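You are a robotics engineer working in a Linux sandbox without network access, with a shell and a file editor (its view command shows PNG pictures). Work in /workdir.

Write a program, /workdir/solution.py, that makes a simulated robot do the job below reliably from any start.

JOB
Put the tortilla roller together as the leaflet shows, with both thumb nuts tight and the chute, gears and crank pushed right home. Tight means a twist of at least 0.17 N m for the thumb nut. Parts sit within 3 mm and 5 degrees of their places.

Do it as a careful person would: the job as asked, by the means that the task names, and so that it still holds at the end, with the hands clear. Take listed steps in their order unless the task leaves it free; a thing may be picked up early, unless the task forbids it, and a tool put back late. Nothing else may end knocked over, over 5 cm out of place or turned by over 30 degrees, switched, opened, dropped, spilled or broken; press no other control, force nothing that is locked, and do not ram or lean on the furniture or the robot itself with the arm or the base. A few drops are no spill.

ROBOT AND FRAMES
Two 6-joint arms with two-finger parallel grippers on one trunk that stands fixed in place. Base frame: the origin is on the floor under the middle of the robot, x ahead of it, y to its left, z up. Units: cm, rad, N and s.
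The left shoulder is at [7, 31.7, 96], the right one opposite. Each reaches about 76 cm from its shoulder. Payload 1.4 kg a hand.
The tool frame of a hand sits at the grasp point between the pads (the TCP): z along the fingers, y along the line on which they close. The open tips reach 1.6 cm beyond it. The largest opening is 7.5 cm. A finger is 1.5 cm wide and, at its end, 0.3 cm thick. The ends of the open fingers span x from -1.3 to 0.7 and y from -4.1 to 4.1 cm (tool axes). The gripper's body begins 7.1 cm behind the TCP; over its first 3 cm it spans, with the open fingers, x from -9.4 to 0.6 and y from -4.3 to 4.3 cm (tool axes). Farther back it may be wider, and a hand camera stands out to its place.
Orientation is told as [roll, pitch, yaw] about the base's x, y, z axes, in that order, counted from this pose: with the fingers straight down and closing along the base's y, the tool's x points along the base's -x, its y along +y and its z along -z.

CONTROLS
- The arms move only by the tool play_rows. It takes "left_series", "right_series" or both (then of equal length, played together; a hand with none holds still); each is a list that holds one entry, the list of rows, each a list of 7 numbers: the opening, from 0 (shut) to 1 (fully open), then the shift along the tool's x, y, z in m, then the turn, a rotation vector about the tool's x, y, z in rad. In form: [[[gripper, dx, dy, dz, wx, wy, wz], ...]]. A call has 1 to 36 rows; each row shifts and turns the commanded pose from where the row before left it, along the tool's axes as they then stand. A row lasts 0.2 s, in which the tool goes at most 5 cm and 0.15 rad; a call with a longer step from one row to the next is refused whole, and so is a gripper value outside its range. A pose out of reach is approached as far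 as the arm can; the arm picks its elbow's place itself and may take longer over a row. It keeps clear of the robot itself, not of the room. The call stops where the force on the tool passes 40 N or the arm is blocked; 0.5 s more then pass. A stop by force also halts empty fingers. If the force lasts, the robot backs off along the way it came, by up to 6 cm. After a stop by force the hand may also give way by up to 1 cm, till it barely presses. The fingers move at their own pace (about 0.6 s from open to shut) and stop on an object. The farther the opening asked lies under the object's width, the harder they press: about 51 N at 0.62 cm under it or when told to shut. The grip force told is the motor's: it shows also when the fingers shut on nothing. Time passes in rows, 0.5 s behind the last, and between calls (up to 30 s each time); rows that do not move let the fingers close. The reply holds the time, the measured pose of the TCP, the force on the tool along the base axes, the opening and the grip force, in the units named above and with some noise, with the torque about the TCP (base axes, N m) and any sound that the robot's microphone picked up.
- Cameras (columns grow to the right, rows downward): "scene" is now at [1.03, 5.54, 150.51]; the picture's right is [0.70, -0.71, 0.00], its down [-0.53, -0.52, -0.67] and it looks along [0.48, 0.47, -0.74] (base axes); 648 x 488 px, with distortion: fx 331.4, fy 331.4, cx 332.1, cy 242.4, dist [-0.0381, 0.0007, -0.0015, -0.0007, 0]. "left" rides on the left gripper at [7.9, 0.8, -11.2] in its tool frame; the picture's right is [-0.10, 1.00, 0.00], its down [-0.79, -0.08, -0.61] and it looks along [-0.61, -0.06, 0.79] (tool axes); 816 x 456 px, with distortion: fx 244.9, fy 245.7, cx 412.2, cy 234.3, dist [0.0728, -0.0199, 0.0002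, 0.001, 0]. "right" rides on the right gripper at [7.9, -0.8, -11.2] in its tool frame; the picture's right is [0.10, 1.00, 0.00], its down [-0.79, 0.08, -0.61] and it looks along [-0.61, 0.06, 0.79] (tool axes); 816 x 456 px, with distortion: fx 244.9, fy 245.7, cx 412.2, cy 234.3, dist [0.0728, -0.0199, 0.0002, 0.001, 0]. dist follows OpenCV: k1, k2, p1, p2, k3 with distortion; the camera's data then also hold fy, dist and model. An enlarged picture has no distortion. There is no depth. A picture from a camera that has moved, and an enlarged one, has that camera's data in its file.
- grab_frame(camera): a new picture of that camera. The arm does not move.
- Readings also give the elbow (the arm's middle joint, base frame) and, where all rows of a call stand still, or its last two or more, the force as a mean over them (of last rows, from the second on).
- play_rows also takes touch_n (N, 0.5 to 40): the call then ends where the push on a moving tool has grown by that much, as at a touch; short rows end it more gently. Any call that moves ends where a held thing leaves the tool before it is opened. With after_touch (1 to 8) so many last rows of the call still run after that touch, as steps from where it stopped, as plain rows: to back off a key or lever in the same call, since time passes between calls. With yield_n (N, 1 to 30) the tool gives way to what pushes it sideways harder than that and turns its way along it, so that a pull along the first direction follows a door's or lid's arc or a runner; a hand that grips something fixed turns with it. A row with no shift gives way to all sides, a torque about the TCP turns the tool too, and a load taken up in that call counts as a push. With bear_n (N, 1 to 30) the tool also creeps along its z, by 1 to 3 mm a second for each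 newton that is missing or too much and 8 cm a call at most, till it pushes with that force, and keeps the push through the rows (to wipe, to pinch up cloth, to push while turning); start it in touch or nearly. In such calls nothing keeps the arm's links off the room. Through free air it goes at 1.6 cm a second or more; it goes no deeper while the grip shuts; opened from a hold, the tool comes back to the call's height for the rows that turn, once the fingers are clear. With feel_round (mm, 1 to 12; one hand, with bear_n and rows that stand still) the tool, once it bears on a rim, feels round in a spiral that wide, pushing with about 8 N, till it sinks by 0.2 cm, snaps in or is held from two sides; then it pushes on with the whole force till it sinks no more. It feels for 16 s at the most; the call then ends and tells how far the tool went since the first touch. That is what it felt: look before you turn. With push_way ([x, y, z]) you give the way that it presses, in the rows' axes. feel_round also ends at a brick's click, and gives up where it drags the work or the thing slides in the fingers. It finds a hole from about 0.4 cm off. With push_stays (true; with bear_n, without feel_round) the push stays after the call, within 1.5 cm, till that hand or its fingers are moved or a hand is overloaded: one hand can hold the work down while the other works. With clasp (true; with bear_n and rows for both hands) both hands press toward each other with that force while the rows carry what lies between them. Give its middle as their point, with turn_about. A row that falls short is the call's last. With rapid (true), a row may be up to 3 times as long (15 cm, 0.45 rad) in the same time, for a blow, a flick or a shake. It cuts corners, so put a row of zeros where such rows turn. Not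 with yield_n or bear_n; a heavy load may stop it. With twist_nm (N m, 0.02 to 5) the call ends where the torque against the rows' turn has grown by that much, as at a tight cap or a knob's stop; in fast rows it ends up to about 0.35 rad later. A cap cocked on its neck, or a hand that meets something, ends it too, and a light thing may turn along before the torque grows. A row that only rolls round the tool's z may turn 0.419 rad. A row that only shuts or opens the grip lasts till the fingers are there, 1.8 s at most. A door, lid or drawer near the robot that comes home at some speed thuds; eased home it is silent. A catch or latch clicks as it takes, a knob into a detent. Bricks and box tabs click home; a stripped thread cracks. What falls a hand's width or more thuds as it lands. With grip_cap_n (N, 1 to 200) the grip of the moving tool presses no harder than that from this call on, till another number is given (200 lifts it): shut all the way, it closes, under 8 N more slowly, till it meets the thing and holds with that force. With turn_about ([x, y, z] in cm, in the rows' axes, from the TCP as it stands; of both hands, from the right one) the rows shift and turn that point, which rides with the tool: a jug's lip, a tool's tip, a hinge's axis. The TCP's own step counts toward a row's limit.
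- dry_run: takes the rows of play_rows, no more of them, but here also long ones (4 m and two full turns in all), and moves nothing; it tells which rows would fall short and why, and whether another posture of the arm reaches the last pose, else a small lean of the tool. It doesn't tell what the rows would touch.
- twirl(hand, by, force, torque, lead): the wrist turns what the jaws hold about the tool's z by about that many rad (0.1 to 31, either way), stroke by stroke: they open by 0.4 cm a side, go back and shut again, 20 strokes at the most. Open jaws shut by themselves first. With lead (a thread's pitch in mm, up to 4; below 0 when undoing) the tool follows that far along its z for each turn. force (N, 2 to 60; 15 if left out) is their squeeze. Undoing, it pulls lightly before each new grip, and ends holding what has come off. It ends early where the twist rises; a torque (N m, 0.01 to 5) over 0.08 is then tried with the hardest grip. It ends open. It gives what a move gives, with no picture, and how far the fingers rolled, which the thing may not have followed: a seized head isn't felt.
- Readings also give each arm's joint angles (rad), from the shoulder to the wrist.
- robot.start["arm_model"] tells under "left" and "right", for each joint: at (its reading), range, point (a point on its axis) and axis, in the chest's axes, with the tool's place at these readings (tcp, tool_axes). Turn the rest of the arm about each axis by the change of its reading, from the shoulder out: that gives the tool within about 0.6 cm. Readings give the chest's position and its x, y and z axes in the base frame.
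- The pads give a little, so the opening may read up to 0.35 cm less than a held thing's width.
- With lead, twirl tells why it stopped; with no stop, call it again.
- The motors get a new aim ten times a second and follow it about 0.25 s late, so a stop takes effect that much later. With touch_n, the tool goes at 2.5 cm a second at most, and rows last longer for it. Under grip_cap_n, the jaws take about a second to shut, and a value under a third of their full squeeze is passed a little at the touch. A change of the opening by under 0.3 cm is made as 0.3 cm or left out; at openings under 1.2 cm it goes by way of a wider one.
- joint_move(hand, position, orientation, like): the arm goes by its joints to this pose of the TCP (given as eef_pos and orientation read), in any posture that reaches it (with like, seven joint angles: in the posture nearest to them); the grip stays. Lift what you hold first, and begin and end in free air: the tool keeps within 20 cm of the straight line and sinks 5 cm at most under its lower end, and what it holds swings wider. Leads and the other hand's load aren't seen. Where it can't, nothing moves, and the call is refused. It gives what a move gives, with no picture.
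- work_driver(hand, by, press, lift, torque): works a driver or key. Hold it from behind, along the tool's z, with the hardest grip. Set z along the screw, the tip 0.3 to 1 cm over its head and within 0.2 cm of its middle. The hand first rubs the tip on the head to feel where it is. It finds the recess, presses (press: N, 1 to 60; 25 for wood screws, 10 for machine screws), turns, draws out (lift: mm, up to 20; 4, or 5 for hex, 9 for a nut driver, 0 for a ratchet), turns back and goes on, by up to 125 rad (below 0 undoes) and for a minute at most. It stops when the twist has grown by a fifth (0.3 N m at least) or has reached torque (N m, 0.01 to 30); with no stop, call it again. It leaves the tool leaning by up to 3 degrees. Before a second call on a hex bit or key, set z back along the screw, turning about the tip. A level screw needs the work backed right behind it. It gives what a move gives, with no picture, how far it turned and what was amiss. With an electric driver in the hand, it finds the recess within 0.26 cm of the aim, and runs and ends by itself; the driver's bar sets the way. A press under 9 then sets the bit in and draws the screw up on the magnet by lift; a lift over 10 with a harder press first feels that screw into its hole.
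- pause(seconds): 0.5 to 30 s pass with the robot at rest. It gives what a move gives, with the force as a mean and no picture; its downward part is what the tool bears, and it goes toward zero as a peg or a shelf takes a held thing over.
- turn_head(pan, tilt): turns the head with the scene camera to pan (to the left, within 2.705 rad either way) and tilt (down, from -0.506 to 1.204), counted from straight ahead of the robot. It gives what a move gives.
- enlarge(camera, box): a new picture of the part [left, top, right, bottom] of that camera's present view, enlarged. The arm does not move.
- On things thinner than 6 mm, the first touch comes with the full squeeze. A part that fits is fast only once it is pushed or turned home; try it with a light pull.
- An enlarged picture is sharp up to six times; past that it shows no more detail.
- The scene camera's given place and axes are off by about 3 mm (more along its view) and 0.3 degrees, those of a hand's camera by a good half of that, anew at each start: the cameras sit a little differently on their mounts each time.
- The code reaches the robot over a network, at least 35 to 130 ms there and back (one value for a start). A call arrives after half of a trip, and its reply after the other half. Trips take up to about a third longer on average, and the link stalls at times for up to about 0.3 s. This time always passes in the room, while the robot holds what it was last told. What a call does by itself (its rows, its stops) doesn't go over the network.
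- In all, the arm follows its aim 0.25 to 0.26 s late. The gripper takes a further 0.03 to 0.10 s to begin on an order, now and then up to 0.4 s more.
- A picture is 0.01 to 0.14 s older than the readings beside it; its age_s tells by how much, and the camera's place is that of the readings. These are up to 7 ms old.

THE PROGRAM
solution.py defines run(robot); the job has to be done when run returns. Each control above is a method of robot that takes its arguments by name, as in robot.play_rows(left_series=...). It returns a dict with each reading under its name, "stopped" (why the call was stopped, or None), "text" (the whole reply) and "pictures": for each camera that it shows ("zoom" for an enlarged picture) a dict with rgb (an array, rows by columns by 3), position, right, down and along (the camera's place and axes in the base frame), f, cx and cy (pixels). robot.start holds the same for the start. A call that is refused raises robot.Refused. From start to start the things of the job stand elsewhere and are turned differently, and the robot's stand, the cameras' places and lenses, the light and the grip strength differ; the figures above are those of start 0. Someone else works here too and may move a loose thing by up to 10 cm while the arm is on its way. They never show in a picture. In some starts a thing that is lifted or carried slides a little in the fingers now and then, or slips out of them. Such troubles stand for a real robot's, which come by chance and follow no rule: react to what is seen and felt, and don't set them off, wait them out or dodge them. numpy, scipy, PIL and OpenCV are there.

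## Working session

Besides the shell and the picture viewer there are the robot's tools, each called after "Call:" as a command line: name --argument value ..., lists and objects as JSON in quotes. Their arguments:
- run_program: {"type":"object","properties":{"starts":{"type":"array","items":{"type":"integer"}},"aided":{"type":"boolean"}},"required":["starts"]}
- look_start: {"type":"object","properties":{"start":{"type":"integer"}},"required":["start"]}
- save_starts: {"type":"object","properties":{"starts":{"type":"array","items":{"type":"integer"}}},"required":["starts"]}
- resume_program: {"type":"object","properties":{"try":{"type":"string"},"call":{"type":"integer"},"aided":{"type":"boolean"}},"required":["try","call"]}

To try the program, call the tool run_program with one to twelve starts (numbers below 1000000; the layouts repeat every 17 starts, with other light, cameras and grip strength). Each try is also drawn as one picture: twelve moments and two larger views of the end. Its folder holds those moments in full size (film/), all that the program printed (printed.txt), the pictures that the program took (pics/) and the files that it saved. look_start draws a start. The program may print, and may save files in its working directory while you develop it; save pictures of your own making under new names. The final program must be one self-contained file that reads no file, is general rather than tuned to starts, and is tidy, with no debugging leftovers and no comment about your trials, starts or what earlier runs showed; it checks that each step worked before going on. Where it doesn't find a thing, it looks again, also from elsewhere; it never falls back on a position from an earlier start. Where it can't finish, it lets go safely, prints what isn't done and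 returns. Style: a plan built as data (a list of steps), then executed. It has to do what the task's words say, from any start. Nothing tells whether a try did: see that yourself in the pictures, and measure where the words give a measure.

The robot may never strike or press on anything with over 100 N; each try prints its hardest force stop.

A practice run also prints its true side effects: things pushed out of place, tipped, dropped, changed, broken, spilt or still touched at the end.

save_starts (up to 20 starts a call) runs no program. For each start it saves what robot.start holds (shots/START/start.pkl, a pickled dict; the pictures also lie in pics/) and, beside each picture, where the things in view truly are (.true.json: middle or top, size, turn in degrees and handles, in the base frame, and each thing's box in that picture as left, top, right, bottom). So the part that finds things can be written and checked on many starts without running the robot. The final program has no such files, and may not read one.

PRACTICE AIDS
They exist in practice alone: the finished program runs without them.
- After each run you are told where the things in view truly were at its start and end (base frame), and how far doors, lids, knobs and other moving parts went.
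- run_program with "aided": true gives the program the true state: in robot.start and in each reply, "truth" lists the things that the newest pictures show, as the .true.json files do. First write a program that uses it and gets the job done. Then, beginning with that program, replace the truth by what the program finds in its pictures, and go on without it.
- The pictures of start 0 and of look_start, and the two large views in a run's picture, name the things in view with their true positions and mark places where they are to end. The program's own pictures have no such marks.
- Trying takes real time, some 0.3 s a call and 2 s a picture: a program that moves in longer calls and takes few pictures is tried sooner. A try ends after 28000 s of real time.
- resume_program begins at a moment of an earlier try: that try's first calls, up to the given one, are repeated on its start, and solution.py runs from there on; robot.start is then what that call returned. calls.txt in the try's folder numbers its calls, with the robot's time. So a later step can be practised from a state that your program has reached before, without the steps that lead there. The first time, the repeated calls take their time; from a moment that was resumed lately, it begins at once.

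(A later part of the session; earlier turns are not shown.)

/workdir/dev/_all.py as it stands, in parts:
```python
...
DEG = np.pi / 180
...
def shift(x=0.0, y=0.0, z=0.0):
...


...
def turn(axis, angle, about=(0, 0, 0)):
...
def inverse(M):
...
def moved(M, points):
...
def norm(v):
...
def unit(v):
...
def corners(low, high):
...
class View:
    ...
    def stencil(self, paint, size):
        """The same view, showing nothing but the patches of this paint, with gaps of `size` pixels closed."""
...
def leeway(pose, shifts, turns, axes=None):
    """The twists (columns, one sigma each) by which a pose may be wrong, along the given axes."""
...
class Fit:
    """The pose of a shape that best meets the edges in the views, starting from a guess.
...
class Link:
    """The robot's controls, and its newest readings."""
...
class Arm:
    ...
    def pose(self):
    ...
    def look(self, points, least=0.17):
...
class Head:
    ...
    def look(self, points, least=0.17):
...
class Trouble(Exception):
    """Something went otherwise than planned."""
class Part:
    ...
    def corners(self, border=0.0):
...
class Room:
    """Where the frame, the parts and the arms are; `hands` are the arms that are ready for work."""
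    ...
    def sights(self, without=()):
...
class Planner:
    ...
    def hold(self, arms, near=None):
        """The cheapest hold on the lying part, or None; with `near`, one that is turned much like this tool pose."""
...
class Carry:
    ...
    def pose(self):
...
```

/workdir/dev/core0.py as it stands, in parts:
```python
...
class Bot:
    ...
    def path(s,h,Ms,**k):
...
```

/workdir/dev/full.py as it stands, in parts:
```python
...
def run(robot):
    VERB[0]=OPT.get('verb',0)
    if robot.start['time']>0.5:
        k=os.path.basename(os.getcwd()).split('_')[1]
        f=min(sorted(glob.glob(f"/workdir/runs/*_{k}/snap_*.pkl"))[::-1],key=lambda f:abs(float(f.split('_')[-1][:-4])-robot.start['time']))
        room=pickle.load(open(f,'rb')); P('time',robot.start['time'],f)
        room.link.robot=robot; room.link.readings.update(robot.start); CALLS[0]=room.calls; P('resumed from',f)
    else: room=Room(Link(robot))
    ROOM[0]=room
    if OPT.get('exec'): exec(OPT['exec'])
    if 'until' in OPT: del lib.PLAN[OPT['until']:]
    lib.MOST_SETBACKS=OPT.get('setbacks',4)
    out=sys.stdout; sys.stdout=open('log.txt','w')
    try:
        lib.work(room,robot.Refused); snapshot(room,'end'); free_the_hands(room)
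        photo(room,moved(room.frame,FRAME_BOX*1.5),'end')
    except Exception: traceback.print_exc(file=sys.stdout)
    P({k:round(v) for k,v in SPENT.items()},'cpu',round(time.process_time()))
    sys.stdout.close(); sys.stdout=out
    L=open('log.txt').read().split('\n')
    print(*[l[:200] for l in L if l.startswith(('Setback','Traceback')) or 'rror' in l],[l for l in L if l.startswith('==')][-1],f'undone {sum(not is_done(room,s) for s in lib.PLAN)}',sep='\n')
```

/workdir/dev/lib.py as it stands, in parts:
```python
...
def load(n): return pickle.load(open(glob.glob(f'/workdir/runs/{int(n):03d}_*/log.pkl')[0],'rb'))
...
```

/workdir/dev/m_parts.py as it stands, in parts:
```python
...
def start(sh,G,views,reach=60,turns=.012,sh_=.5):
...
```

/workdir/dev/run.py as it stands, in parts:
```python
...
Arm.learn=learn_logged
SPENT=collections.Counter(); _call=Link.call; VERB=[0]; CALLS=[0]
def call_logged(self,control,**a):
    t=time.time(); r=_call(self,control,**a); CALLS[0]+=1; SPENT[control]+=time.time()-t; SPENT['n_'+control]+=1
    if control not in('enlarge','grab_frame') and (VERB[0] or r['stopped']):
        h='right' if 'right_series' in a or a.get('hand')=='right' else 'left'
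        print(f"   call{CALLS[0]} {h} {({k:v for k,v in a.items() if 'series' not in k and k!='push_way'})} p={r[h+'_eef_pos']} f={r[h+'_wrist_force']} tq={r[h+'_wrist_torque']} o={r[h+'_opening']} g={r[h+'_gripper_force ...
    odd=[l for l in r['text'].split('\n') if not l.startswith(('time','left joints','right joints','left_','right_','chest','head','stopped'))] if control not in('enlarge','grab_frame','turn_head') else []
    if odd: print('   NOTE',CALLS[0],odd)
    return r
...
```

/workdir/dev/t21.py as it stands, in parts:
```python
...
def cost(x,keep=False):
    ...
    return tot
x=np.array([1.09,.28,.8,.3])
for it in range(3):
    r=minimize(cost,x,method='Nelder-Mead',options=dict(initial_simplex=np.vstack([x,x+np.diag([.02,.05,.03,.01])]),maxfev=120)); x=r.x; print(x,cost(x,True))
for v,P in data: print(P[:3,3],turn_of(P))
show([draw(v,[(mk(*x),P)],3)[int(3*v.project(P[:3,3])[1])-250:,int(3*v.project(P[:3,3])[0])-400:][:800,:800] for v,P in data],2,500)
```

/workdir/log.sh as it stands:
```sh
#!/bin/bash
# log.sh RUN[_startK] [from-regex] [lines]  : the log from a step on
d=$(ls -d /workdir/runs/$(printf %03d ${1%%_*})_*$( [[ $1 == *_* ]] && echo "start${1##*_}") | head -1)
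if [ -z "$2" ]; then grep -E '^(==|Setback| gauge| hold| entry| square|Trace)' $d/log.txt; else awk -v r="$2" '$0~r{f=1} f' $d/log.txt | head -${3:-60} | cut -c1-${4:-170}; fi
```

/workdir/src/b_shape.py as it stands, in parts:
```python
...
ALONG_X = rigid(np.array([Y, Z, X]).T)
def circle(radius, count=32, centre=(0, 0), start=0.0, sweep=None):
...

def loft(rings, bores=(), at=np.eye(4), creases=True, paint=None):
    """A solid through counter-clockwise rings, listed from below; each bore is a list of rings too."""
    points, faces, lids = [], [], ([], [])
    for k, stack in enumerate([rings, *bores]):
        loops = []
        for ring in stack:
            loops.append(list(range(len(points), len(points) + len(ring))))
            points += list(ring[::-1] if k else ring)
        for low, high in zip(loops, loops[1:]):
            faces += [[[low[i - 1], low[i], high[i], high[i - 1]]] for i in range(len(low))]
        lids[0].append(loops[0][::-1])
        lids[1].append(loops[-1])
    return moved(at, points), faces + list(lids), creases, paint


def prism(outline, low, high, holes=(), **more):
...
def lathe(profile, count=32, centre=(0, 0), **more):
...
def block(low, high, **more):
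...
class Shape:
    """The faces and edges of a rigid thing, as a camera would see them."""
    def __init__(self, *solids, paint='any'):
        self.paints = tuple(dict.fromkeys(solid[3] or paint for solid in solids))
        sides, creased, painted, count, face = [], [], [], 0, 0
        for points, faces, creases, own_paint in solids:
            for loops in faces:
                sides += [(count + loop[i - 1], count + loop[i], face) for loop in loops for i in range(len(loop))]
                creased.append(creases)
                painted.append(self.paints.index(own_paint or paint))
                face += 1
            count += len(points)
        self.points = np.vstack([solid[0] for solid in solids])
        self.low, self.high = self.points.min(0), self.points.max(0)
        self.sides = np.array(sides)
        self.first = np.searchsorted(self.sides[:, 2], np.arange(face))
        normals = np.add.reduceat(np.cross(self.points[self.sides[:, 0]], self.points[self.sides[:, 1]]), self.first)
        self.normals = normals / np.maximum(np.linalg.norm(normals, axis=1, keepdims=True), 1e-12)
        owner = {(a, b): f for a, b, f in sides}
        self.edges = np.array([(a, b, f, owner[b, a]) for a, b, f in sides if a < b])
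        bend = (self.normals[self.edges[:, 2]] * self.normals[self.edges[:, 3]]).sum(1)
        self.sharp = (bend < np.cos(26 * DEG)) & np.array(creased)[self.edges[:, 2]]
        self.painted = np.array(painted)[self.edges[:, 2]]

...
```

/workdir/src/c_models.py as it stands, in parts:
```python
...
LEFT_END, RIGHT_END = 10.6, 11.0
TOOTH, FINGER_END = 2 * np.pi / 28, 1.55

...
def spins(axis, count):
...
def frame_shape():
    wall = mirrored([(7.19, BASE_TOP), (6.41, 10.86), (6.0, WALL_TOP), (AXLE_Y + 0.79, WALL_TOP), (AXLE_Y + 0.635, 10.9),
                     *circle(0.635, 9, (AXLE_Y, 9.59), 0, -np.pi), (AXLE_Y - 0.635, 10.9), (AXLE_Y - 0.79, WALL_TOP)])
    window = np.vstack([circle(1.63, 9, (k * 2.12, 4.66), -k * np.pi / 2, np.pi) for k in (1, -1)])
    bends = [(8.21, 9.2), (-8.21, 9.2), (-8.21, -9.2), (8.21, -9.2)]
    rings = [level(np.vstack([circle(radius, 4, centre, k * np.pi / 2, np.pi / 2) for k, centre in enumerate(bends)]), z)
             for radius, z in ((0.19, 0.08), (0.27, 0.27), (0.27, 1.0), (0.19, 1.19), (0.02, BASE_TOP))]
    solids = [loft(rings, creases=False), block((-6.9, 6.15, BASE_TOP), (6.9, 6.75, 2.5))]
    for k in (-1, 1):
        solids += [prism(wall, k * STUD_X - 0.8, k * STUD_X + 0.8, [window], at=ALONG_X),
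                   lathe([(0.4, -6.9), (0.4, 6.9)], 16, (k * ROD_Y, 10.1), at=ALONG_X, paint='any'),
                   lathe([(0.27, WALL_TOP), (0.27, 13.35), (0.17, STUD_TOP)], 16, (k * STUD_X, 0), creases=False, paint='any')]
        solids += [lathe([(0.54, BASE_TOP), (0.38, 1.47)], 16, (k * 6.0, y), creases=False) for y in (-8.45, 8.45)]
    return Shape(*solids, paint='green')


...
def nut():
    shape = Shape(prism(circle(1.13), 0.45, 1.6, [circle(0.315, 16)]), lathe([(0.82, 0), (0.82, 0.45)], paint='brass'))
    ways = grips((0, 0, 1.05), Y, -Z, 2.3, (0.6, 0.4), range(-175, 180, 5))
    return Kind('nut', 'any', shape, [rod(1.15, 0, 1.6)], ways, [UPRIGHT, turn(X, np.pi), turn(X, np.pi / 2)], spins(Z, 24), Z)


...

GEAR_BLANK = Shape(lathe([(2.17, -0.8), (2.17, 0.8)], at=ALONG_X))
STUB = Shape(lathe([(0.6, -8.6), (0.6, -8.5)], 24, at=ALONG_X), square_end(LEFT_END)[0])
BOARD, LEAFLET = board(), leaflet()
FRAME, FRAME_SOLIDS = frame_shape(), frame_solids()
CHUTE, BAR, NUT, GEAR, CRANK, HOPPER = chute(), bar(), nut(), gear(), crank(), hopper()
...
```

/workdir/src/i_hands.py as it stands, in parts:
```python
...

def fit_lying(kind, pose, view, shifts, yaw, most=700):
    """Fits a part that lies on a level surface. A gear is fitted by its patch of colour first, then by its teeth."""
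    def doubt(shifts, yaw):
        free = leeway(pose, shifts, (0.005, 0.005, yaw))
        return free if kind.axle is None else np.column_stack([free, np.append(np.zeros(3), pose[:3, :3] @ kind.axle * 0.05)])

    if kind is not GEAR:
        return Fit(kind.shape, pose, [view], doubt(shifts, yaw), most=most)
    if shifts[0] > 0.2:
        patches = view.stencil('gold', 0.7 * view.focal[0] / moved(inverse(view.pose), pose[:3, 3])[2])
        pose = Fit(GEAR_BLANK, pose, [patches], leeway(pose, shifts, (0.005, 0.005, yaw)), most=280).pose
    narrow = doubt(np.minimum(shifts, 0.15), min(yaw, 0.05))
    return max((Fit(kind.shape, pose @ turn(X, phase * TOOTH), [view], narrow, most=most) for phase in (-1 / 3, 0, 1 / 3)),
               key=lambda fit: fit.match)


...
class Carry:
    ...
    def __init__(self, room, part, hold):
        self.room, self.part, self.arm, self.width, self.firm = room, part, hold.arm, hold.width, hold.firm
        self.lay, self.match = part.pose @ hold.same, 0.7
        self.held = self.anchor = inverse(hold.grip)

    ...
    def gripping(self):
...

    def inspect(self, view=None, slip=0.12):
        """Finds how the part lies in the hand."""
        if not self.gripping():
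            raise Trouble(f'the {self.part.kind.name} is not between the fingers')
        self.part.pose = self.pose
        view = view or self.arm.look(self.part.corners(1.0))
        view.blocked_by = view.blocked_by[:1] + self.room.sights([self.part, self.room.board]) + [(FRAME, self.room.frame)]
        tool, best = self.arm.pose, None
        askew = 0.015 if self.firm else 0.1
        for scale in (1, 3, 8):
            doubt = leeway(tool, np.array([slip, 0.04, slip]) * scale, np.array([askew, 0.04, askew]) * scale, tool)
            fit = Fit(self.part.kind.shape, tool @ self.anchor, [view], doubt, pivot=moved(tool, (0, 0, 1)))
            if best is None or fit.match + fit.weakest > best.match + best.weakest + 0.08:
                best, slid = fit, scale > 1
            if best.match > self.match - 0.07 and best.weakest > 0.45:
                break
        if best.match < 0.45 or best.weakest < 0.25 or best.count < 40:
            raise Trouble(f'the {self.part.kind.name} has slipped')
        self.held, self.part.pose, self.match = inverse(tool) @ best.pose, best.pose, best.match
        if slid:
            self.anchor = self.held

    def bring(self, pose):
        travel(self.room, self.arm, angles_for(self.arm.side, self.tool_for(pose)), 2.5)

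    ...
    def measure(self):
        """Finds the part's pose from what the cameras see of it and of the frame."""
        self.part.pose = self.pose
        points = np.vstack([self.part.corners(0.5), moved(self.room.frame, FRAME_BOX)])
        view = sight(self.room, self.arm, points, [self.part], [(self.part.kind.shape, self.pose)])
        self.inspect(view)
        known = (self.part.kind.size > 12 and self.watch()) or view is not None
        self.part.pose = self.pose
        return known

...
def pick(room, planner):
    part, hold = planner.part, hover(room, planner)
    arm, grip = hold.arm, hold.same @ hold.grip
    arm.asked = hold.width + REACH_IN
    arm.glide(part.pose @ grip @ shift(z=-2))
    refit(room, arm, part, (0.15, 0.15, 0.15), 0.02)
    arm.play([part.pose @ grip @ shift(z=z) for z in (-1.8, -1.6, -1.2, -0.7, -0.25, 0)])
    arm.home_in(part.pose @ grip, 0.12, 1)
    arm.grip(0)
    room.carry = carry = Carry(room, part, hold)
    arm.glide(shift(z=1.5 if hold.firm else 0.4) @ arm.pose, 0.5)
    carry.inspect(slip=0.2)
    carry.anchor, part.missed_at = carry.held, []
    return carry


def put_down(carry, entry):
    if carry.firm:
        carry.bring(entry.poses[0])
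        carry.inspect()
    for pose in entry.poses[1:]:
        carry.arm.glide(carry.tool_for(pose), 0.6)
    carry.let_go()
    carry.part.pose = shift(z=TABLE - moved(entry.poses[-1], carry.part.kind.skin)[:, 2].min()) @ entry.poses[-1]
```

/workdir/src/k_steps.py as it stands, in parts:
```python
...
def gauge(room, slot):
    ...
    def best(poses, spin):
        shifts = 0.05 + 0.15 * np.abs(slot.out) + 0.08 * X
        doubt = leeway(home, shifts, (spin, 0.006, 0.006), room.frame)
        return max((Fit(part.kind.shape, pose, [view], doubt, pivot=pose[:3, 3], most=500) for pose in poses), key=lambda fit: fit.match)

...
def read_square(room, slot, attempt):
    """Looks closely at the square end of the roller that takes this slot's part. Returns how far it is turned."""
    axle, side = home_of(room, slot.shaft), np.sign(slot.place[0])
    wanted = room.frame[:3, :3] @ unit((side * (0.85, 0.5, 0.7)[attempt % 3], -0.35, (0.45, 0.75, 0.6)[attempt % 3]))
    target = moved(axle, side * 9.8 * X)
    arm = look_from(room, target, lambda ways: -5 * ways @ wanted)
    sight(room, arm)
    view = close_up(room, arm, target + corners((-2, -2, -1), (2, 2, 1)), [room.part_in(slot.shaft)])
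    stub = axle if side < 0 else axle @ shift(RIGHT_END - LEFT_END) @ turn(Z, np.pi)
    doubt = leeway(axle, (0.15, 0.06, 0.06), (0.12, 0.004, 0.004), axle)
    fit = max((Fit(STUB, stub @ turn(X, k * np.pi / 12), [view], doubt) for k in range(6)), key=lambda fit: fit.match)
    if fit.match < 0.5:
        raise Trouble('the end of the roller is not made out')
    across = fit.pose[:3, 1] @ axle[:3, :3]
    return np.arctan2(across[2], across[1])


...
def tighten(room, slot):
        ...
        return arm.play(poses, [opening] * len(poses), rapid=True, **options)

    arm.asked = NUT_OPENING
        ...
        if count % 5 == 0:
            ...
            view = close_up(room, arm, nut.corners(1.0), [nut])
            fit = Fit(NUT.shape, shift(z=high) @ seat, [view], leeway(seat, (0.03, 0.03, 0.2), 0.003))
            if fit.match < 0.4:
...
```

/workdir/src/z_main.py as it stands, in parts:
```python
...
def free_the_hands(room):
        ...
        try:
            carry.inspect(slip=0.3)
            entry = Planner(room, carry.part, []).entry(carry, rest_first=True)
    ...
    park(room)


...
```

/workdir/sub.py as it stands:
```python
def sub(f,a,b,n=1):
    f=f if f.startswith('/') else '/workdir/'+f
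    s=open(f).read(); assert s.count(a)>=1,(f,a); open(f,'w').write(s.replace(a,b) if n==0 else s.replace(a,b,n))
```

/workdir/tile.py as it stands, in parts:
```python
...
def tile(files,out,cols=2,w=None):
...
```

View /workdir/pics/v.png

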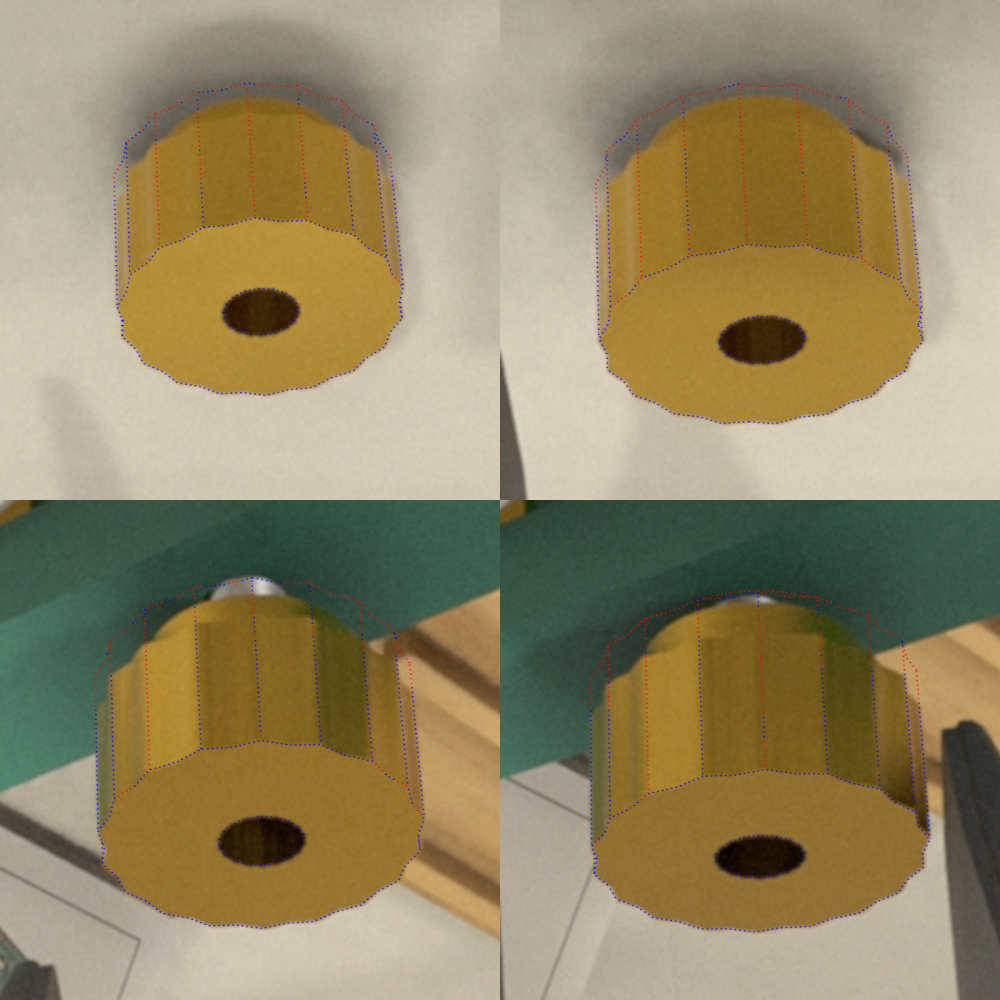

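```bash
cd /workdir/dev; python - <<'E'
s=open('t21.py').read()
a=s.index("x=np.array([1.09"); b=s.index("for v,P in data: print")
s=s[:a]+'''x=[1.105,.5,.8,.302]; cost(x,True)
for z0 in (.4,.45,.5,.55): print(z0,[round(cost([1.105,z0,b,.302]),2) for b in (.7,.74,.78,.82,.86)])
x=[1.105,.5,.8,.302]
'''+s[b:]
open('t21.py','w').write(s)
E
python t21.py && echo OK
```

```text
0.58508897338454 [35.852  5.868 74.672] [-0.044  0.001  0.216]
0.5386728893620184 [35.91   6.061 74.591] [-0.046  0.006  0.212]
0.592182063364375 [53.959 14.884 87.332] [-0.023 -0.02   0.007]
0.5719409523418998 [53.86  14.755 86.987] [-0.028 -0.02   0.003]
0.4 [np.float64(3.85), np.float64(4.82), np.float64(5.6), np.float64(4.23), np.float64(4.26)]
0.45 [np.float64(4.1), np.float64(5.15), np.float64(6.48), np.float64(4.66), np.float64(4.55)]
0.5 [np.float64(4.6), np.float64(4.51), np.float64(5.98), np.float64(5.31), np.float64(4.88)]
0.55 [np.float64(2.37), np.float64(2.87), np.float64(4.17), np.float64(2.59), np.float64(2.43)]
[35.937  5.885 74.613] [-0.044 -0.     0.216]
[35.942  6.066 74.569] [-0.045  0.008  0.206]
[53.988 14.942 87.292] [-0.022 -0.019  0.007]
[53.86  14.755 86.984] [-0.031 -0.017  0.002]
OK
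```

View /workdir/pics/v.png

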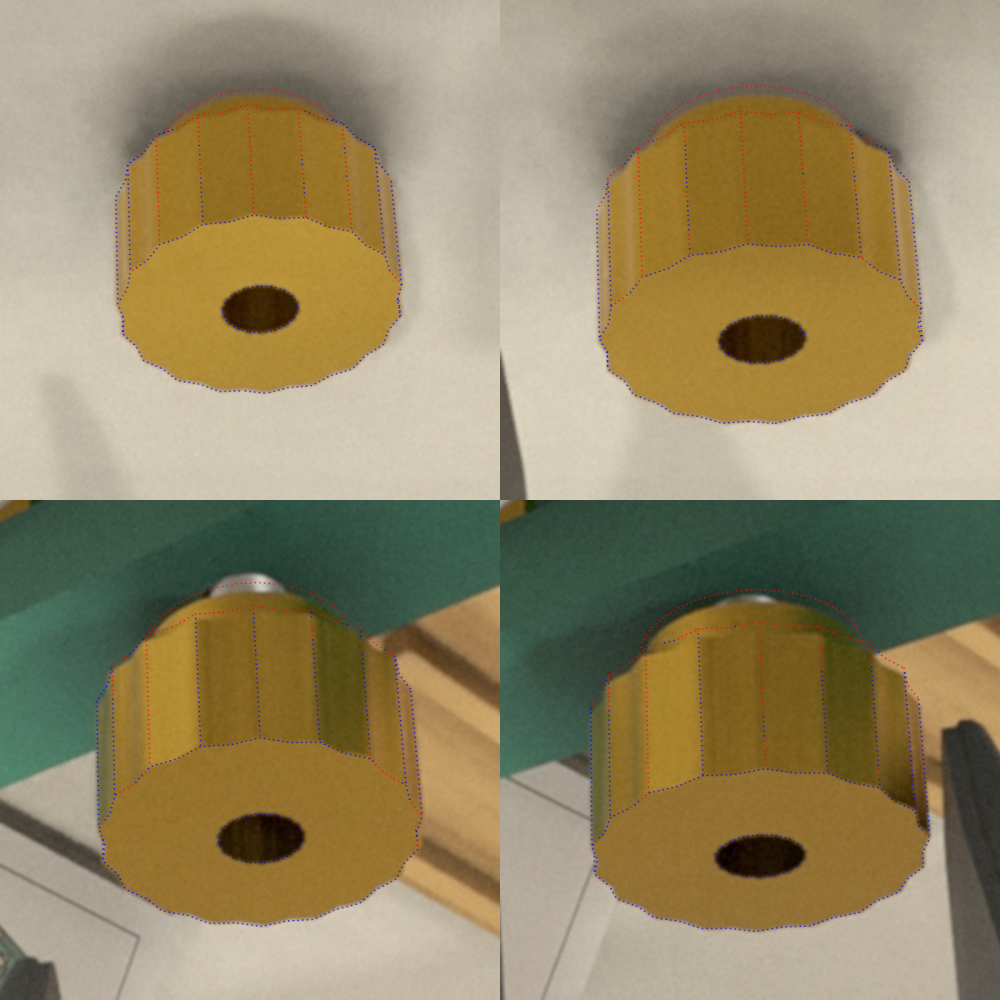

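```bash
cd /workdir/dev; python - <<'E'
s=open('t21.py').read()
a=s.index("x=[1.105,.5"); b=s.index("for v,P in data: print")
s=s[:a]+'''_mk=mk
def mk(R,z0,boss): return _mk(R*.961,z0,boss,R*.2626,1.6,R)
for d in data: d[1][:3,3]=d[0].pose[:3,3]+(moved(d[1],(0,0,1.6))-d[0].pose[:3,3])*1.2/1.15-d[1][:3,2]*1.6
x=np.array([1.2,.52,.83]); cost(x,True)
for it in range(3):
    r=minimize(cost,x,method='Nelder-Mead',options=dict(initial_simplex=np.vstack([x,x+np.diag([.01,.03,.03])]),maxfev=70)); x=r.x; print(x,cost(x,True))
for R in (1.17,1.185,1.2,1.215,1.23): print(R,[round(float(cost([R,x[1],b])),2) for b in (.7,.74,.78,.82,.86,.9)])
'''+s[b:]
open('t21.py','w').write(s)
E
python t21.py && echo OK
```

```text
0.58508897338454 [35.852  5.868 74.672] [-0.044  0.001  0.216]
0.5386728893620184 [35.91   6.061 74.591] [-0.046  0.006  0.212]
0.592182063364375 [53.959 14.884 87.332] [-0.023 -0.02   0.007]
0.5719409523418998 [53.86  14.755 86.987] [-0.028 -0.02   0.003]
[1.21  0.505 0.822] 1.592408176746349
[1.211 0.505 0.824] 1.5914900618810355
[1.217 0.504 0.833] 1.5610542699827765
1.17 [4.87, 3.59, 2.95, 5.23, 4.0, 3.74]
1.185 [3.58, 3.73, 2.34, 2.77, 5.2, 2.95]
1.2 [2.47, 3.77, 2.61, 1.81, 4.19, 3.15]
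1.215 [2.17, 2.75, 3.56, 1.73, 2.26, 5.05]
1.23 [2.28, 2.45, 3.82, 2.43, 1.8, 3.83]
[36.547  5.995 74.105] [-0.044  0.011  0.223]
[36.609  6.152 74.107] [-0.046  0.013  0.21 ]
[54.281 15.45  86.864] [-0.032 -0.019  0.006]
[54.172 15.341 86.607] [-0.033 -0.017  0.001]
OK
```

View /workdir/pics/v.png

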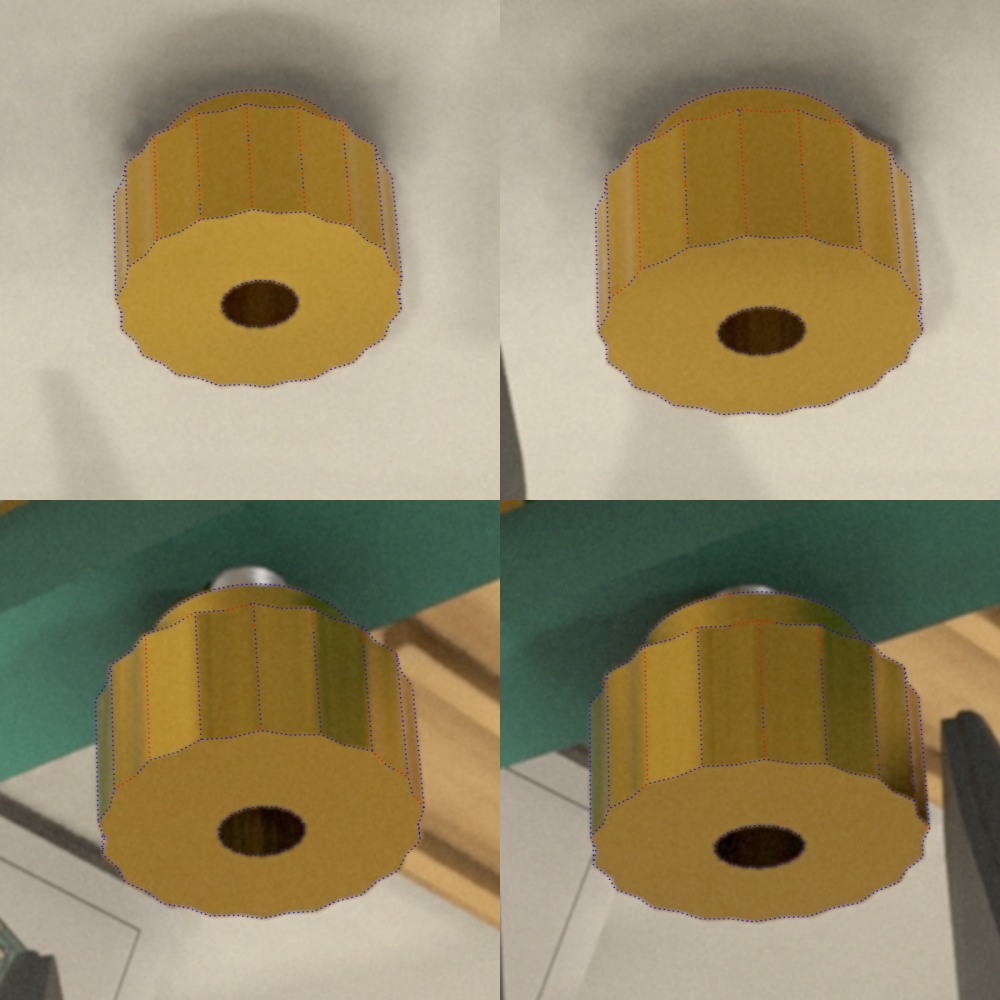

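```bash
cd /workdir; grep -h 'let go' runs/025_start4/log.txt runs/027_start4/log.txt; cat > /tmp/e.py <<'E'
from sub import sub
sub('src/b_shape.py',"def loft(rings, bores=(), at=np.eye(4), creases=True, paint=None):\n    \"\"\"A solid through counter-clockwise rings, listed from below; each bore is a list of rings too.\"\"\"",
"def loft(rings, bores=(), at=np.eye(4), crease=26, paint=None):\n    \"\"\"A solid through counter-clockwise rings, listed from below; each bore is a list of rings too.\n    Bends of more than `crease` degrees show as edges.\"\"\"")
sub('src/b_shape.py',"faces + list(lids), creases, paint","faces + list(lids), crease, paint")
sub('src/b_shape.py',"for points, faces, creases, own_paint in solids","for points, faces, crease, own_paint in solids")
sub('src/b_shape.py',"creased.append(creases)","creases.append(crease)")
sub('src/b_shape.py',"sides, creased, painted,","sides, creases, painted,")
sub('src/b_shape.py',"self.sharp = (bend < np.cos(26 * DEG)) & np.array(creased)[self.edges[:, 2]]","self.sharp = bend < np.cos(np.array(creases)[self.edges[:, 2]] * DEG)")
sub('src/c_models.py',"creases=False","crease=180",0)
sub('src/c_models.py',"""    shape = Shape(prism(circle(1.13), 0.45, 1.6, [circle(0.315, 16)]), lathe([(0.82, 0), (0.82, 0.45)], paint='brass'))""",
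"""    knurl = prism(circle(np.tile([1.2, 1.153], 18), 36), 0.5, 1.6, [circle(0.315, 16)], crease=60)
    shape = Shape(knurl, lathe([(0.81, 0), (0.81, 0.5)], paint='brass'))""")
sub('src/c_models.py',"turn(X, np.pi / 2)], spins(Z, 24), Z)","turn(X, np.pi / 2)], spins(Z, 18), Z)")
sub('src/c_models.py',"TOOTH, FINGER_END = 2 * np.pi / 28, 1.55","TOOTH, RIDGE, FINGER_END = 2 * np.pi / 28, 2 * np.pi / 18, 1.55")
sub('src/c_models.py',"GEAR_BLANK = Shape(lathe([(2.17, -0.8), (2.17, 0.8)], at=ALONG_X))\n","GEAR_BLANK = Shape(lathe([(2.17, -0.8), (2.17, 0.8)], at=ALONG_X))\n")
sub('src/i_hands.py',"""    if kind is not GEAR:
        return Fit(kind.shape, pose, [view], doubt(shifts, yaw), most=most)
    if shifts[0] > 0.2:
        patches = view.stencil('gold', 0.7 * view.focal[0] / moved(inverse(view.pose), pose[:3, 3])[2])
        pose = Fit(GEAR_BLANK, pose, [patches], leeway(pose, shifts, (0.005, 0.005, yaw)), most=280).pose
    narrow = doubt(np.minimum(shifts, 0.15), min(yaw, 0.05))
    return max((Fit(kind.shape, pose @ turn(X, phase * TOOTH), [view], narrow, most=most) for phase in (-1 / 3, 0, 1 / 3)),
               key=lambda fit: fit.match)
""","""    if kind is GEAR and shifts[0] > 0.2:
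        patches = view.stencil('gold', 0.7 * view.focal[0] / moved(inverse(view.pose), pose[:3, 3])[2])
        pose = Fit(GEAR_BLANK, pose, [patches], leeway(pose, shifts, (0.005, 0.005, yaw)), most=280).pose
        shifts, yaw = np.minimum(shifts, 0.15), min(yaw, 0.05)
    return best_of(Fit(kind.shape, pose @ phase, [view], doubt(shifts, yaw), most=most) for phase in phases(kind))
""")
sub('src/i_hands.py',"def fit_lying(",'''def best_of(fits):
    return max(fits, key=lambda fit: fit.match)


def phases(kind):
    """The turns from which to fit a part with teeth or ridges."""
    pitch = {GEAR: TOOTH, NUT: RIDGE}.get(kind)
    return [turn(kind.axle, share * pitch) for share in (0, -1 / 3, 1 / 3)] if pitch else [np.eye(4)]


def fit_lying(''')
s=open('src/i_hands.py').read()
a=s.index("    def inspect(self"); b=s.index("    def bring(self")
s=s[:a]+'''    def block(self, view):
        view.blocked_by = view.blocked_by[:1] + self.room.sights([self.part, self.room.board]) + [(FRAME, self.room.frame)]
        return view

    def inspect(self):
        """Looks closely at how the part lies in the hand."""
        kind, tool, best = self.part.kind, self.arm.pose, None
        if not self.gripping():
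            raise Trouble(f'the {kind.name} is not between the fingers')
        self.part.pose = self.pose
        view, askew = self.block(self.arm.look(self.part.corners(1.0))), 0.015 if self.firm else 0.1
        for scale in (1, 3, 8):
            doubt = leeway(tool, np.array([0.15, 0.04, 0.15]) * scale, np.array([askew, 0.04, askew]) * scale, tool)
            fit = Fit(kind.shape, self.pose, [view], doubt, pivot=moved(tool, (0, 0, 1)))
            if best is None or fit.match + fit.weakest > best.match + best.weakest + 0.08:
                best = fit
            if best.match > self.match - 0.07 and best.weakest > 0.45:
                break
        if best.match < 0.45 or best.weakest < 0.25 or best.count < 40:
            raise Trouble(f'the {kind.name} has slipped')
        self.held, self.part.pose, self.match = inverse(tool) @ best.pose, best.pose, best.match

    def has_slid(self, view):
        """Whether a wider view shows the part elsewhere in the hand than it was."""
        tool = self.arm.pose
        sight_line = tool @ self.arm.mount @ turn(X, -0.2)
        doubt = np.hstack([leeway(tool, (0.1, 0.1, 0.01), 0, sight_line)[:, :3], leeway(tool, 0, (0.01, 0.03, 0.01), tool)[:, 3:]])
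        fit = Fit(self.part.kind.shape, self.pose, [self.block(view)], doubt)
        change = doubt @ fit.state
        return fit.match < self.match - 0.1 or norm(change[:3]) > 0.06 or norm(change[3:]) * self.part.kind.size > 0.15

'''+s[b:]
open('src/i_hands.py','w').write(s)
sub('src/i_hands.py',"""    \"\"\"A part in a hand. `lay` is where it was picked up, `anchor` how it lay in the fingers since it last slid.\"\"\"""","""    \"\"\"A part in a hand; `held` is its pose in the tool's axes, `lay` where it was picked up.\"\"\"""")
sub('src/i_hands.py',"self.held = self.anchor = inverse(hold.grip)","self.held = inverse(hold.grip)")
sub('src/i_hands.py',"""        self.inspect(view)
""","""        if view is None or not self.gripping() or self.has_slid(view):
            self.inspect()
""")
sub('src/i_hands.py',"""    carry.inspect(slip=0.2)
    carry.anchor, part.missed_at = carry.held, []
""","""    carry.inspect()
    part.missed_at = []
""")
sub('src/z_main.py',"carry.inspect(slip=0.3)","carry.inspect()")
sub('src/k_steps.py',"fit = Fit(NUT.shape, shift(z=high) @ seat, [view], leeway(seat, (0.03, 0.03, 0.2), 0.003))",
"fit = best_of(Fit(NUT.shape, nut.pose @ phase, [view], leeway(seat, (0.05, 0.05, 0.2), (0.01, 0.01, 0.06))) for phase in phases(NUT))")
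sub('src/k_steps.py',"return max((Fit(part.kind.shape, pose, [view], doubt, pivot=pose[:3, 3], most=500) for pose in poses), key=lambda fit: fit.match)","return best_of(Fit(part.kind.shape, pose, [view], doubt, pivot=pose[:3, 3], most=500) for pose in poses)")
sub('src/k_steps.py',"fit = max((Fit(STUB, stub @ turn(X, k * np.pi / 12), [view], doubt) for k in range(6)), key=lambda fit: fit.match)","fit = best_of(Fit(STUB, stub @ turn(X, k * np.pi / 12), [view], doubt) for k in range(6))")
E
python /tmp/e.py; python - <<'E'
import sys; sys.path.insert(0,'/workdir/dev')
from lib import *
class R: start=pickle.load(open('/workdir/shots/4/start.pkl','rb'))
a=Room(Link(R)).arms[0]; print(a.mount, unit(np.array([0,0,1.])-a.mount[:3,3])@a.mount[:3,:3], (a.mount@turn(X,-.2))[:3,2], unit(np.array([0,0,1.])-a.mount[:3,3]))
E
```

```text
  let go [ 0.01 -6.51  1.26] [-0.   0.1 -0. ]
  let go [0.01 2.06 9.69] [31.5 -0.1  0. ]
  let go [-0.01 -2.09 11.26] [20.2  0.6 -0. ]
  let go [-7.9  -0.09 10.6 ] [-0.5  0.8 -0.9]
  let go [ 18.21 -18.81   0.22] [ -0.1  -0.8 119.8]
  let go [ 18.16 -18.84   0.22] [ -0.4  -0.4 149.8]
  let go [ 18.2  -18.84   0.22] [ -0.2  -0.6 120. ]
  let go [ 18.19 -18.81   0.16] [ -0.1  -0.7 119.8]
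  let go [ 18.2  -18.9    0.23] [ -0.   -0.9 120.1]
  let go [ 18.26 -18.9    0.17] [ -0.2  -0.8 119.8]
  let go [ 17.98 -18.98   0.25] [ -0.1  -0.4 119.9]
  let go [ 18.11 -18.95   0.19] [ -0.4  -0.8 119.9]
  let go [ 7.8   0.12 10.63] [ 2.9  0.1 -0.3]
  let go [ 12.05 -14.95   0.27] [  -0.1   -0.2 -135. ]
  let go [-7.85 -0.08 12.99] [ 0.8 -1.2 61.9]
  let go [ 6.95  0.58 12.84] [ 0.6 -1.1 80.9]
[[ -0.098  -0.786  -0.61    7.918]
 [  0.995  -0.078  -0.06    0.814]
 [ -0.     -0.613   0.79  -11.184]
 [  0.      0.      0.      1.   ]] [-0.002 -0.081  0.997] [-0.754 -0.074  0.652] [-0.544 -0.056  0.837]
```

```bash
cd /workdir; python - <<'E'
from sub import sub
sub('src/i_hands.py',"""        sight_line = tool @ self.arm.mount @ turn(X, -0.2)
        doubt = np.hstack([leeway(tool, (0.1, 0.1, 0.01), 0, sight_line)[:, :3],""","""        doubt = np.hstack([leeway(tool, (0.1, 0.1, 0.01), 0, view.pose)[:, :3],""")
sub('dev/run.py',"SPENT['n_'+control]+=1","SPENT['n_'+control]+=1; TIMES.append((control,time.time()-t,r['time']-t0,list(r.get('pictures',{})),list(a)))")
sub('dev/run.py',"    t=time.time(); r=_call","    t=time.time(); t0=self.readings['time']; r=_call")
sub('dev/run.py',"SPENT=collections.Counter();","TIMES=[]; SPENT=collections.Counter();")
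sub('dev/full.py',"    sys.stdout.close()","    pickle.dump(TIMES,open('times.pkl','wb'))\n    sys.stdout.close()")
E
echo '{"setbacks":1,"verb":0,"until":15}' > dev/opt.json
```

```text
(no output)
```

Call:
resume_program --try "031_start4" --call 363 --aided true

```text
start 4: the program ran to its end; ended at 570 s after 2 calls; force stops 0; side effects: none; picture: runs/032_start4/film.png
truly, at the start (base frame, cm): tortilla chute middle [57.0, -10.9, 76.9], turned -78.0 degrees; plain roller middle [60.1, 36.4, 76.8], turned -77.0 degrees; forming roller middle [53.2, 34.3, 76.8], turned -77.0 degrees; bearing bar middle [35.6, 17.8, 75.0], turned -171.0 degrees; bearing bar middle [37.9, -11.1, 75.0], turned 47.0 degrees; roller gear middle [44.2, 52.5, 76.1], turned -1.0 degrees; roller gear middle [45.5, 34.9, 76.8], turned 70.0 degrees; roller crank middle [40.3, -20.3, 75.1], turned -81.0 degrees; dough hopper middle [62.4, -29.6, 77.9], turned 179.0 degrees; thumb nut middle [37.2, 6.4, 74.8], turned -78.0 degrees; thumb nut middle [38.1, 2.0, 74.8], turned -18.0 degrees; drying board middle [52.9, 34.5, 74.7], turned -77.0 degrees
truly, at the end (base frame, cm): tortilla chute middle [53.3, 7.9, 78.1], turned -90.0 degrees; plain roller middle [56.6, 8.2, 83.5], turned -90.0 degrees; forming roller middle [52.4, 7.8, 83.5], turned -90.0 degrees; bearing bar middle [54.5, 15.8, 85.2], turned -92.0 degrees; bearing bar middle [54.5, 0.2, 85.2], turned 89.0 degrees; roller gear middle [44.2, 52.5, 76.1], turned -1.0 degrees; roller gear middle [45.5, 34.9, 76.8], turned 70.0 degrees; roller crank middle [40.3, -20.3, 75.1], turned -81.0 degrees; dough hopper middle [62.4, -29.6, 77.9], turned 179.0 degrees; thumb nut middle [54.5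, 15.8, 87.0], turned -140.0 degrees; thumb nut middle [38.1, 2.0, 74.8], turned -18.0 degrees; drying board middle [52.9, 34.5, 74.7], turned -77.0 degrees
time 564.8 /workdir/runs/031_start4/snap_564.7.pkl
resumed from /workdir/runs/031_start4/snap_564.7.pkl
Traceback (most recent call last):
KeyError: 'time'
== start a thumb nut on the right stud (call 363, t=565, real 184)
undone 4
```

```bash
cd /workdir; ./log.sh 32 'start a thumb' 170 130 | grep -v 'fit#.* frame'
```

```text
== start a thumb nut on the right stud (call 363, t=565, real 184)
 hold nut left cost=1.2 w=2.3 p=[  6.1 -17.3   1.9] z=[-0.09  0.64 -0.77] y=[-0.99 -0.14  0.  ]
Traceback (most recent call last):
  File "/workdir/dev/full.py", line 64, in run
    lib.work(room,robot.Refused); snapshot(room,'end'); free_the_hands(room)
    ~~~~~~~~^^^^^^^^^^^^^^^^^^^^
  File "/workdir/dev/_all.py", line 2233, in work
    attempt(room, step, failed)
    ~~~~~~~^^^^^^^^^^^^^^^^^^^^
  File "/workdir/dev/full.py", line 24, in g
    r=f(*a,**k)
  File "/workdir/dev/_all.py", line 2225, in attempt
    step.action(room, step.slot)
    ~~~~~~~~~~~^^^^^^^^^^^^^^^^^
  File "/workdir/dev/_all.py", line 2019, in put_in
    pick(room, planner)
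    ~~~~^^^^^^^^^^^^^^^
  File "/workdir/dev/_all.py", line 1594, in pick
    part, hold = planner.part, hover(room, planner)
                               ~~~~~^^^^^^^^^^^^^^^
  File "/workdir/dev/_all.py", line 1583, in hover
    sight(room, arm)
    ~~~~~^^^^^^^^^^^
  File "/workdir/dev/_all.py", line 1329, in sight
    view = arm.look(moved(room.frame, FRAME_BOX) if points is None else points)
  File "/workdir/dev/_all.py", line 859, in look
    picture = self.link.call('enlarge', camera=self.name, box=zoom_box(self.lens, points, least))['pictures']['zoom']
              ~~~~~~~~~~~~~~^^^^^^^^^^^^^^^^^^^^^^^^^^^^^^^^^^^^^^^^^^^^^^^^^^^^^^^^^^^^^^^^^^^^^
  File "/workdir/dev/run.py", line 20, in call_logged
    t=time.time(); t0=self.readings['time']; r=_call(self,control,**a); CALLS[0]+=1; SPENT[control]+=time.time()-t; SPENT['n_'+con
                                                                                                                                  
KeyError: 'time'
{'play_rows': 2, 'n_play_rows': 1, 'enlarge': 1, 'n_enlarge': 1} cpu 1
```

```bash
cd /workdir; sed -i "s/r\['time'\]-t0/self.readings['time']-t0/" dev/run.py
```

```text
(no output)
```

Call:
resume_program --try "031_start4" --call 363 --aided true

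```text
start 4: the program ran to its end; ended at 859 s after 174 calls; force stops 0; side effects: none; picture: runs/033_start4/film.png
truly, at the start (base frame, cm): tortilla chute middle [57.0, -10.9, 76.9], turned -78.0 degrees; plain roller middle [60.1, 36.4, 76.8], turned -77.0 degrees; forming roller middle [53.2, 34.3, 76.8], turned -77.0 degrees; bearing bar middle [35.6, 17.8, 75.0], turned -171.0 degrees; bearing bar middle [37.9, -11.1, 75.0], turned 47.0 degrees; roller gear middle [44.2, 52.5, 76.1], turned -1.0 degrees; roller gear middle [45.5, 34.9, 76.8], turned 70.0 degrees; roller crank middle [40.3, -20.3, 75.1], turned -81.0 degrees; dough hopper middle [62.4, -29.6, 77.9], turned 179.0 degrees; thumb nut middle [37.2, 6.4, 74.8], turned -78.0 degrees; thumb nut middle [38.1, 2.0, 74.8], turned -18.0 degrees; drying board middle [52.9, 34.5, 74.7], turned -77.0 degrees
truly, at the end (base frame, cm): tortilla chute middle [53.3, 7.9, 78.1], turned -90.0 degrees; plain roller middle [56.6, 8.2, 83.5], turned -90.0 degrees; forming roller middle [52.4, 7.8, 83.5], turned -90.0 degrees; bearing bar middle [54.5, 15.8, 85.2], turned -92.0 degrees; bearing bar middle [54.5, 0.2, 85.2], turned 89.0 degrees; roller gear middle [44.2, 52.5, 76.1], turned -1.0 degrees; roller gear middle [56.5, 17.4, 83.4], turned -91.0 degrees; roller crank middle [40.3, -20.3, 75.1], turned -81.0 degrees; dough hopper middle [62.4, -29.6, 77.9], turned 179.0 degrees; thumb nut middle [54.5, 15.8, 87.0], turned -140.0 degrees; thumb nut middle [54.5, 0.2, 87.0], turned -72.0 degrees; drying board middle [52.9, 34.5, 74.7], turned -77.0 degrees
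time 564.8 /workdir/runs/032_start4/snap_564.8.pkl
resumed from /workdir/runs/032_start4/snap_564.8.pkl
== end (call 535, t=858, real 381)
undone 0
```

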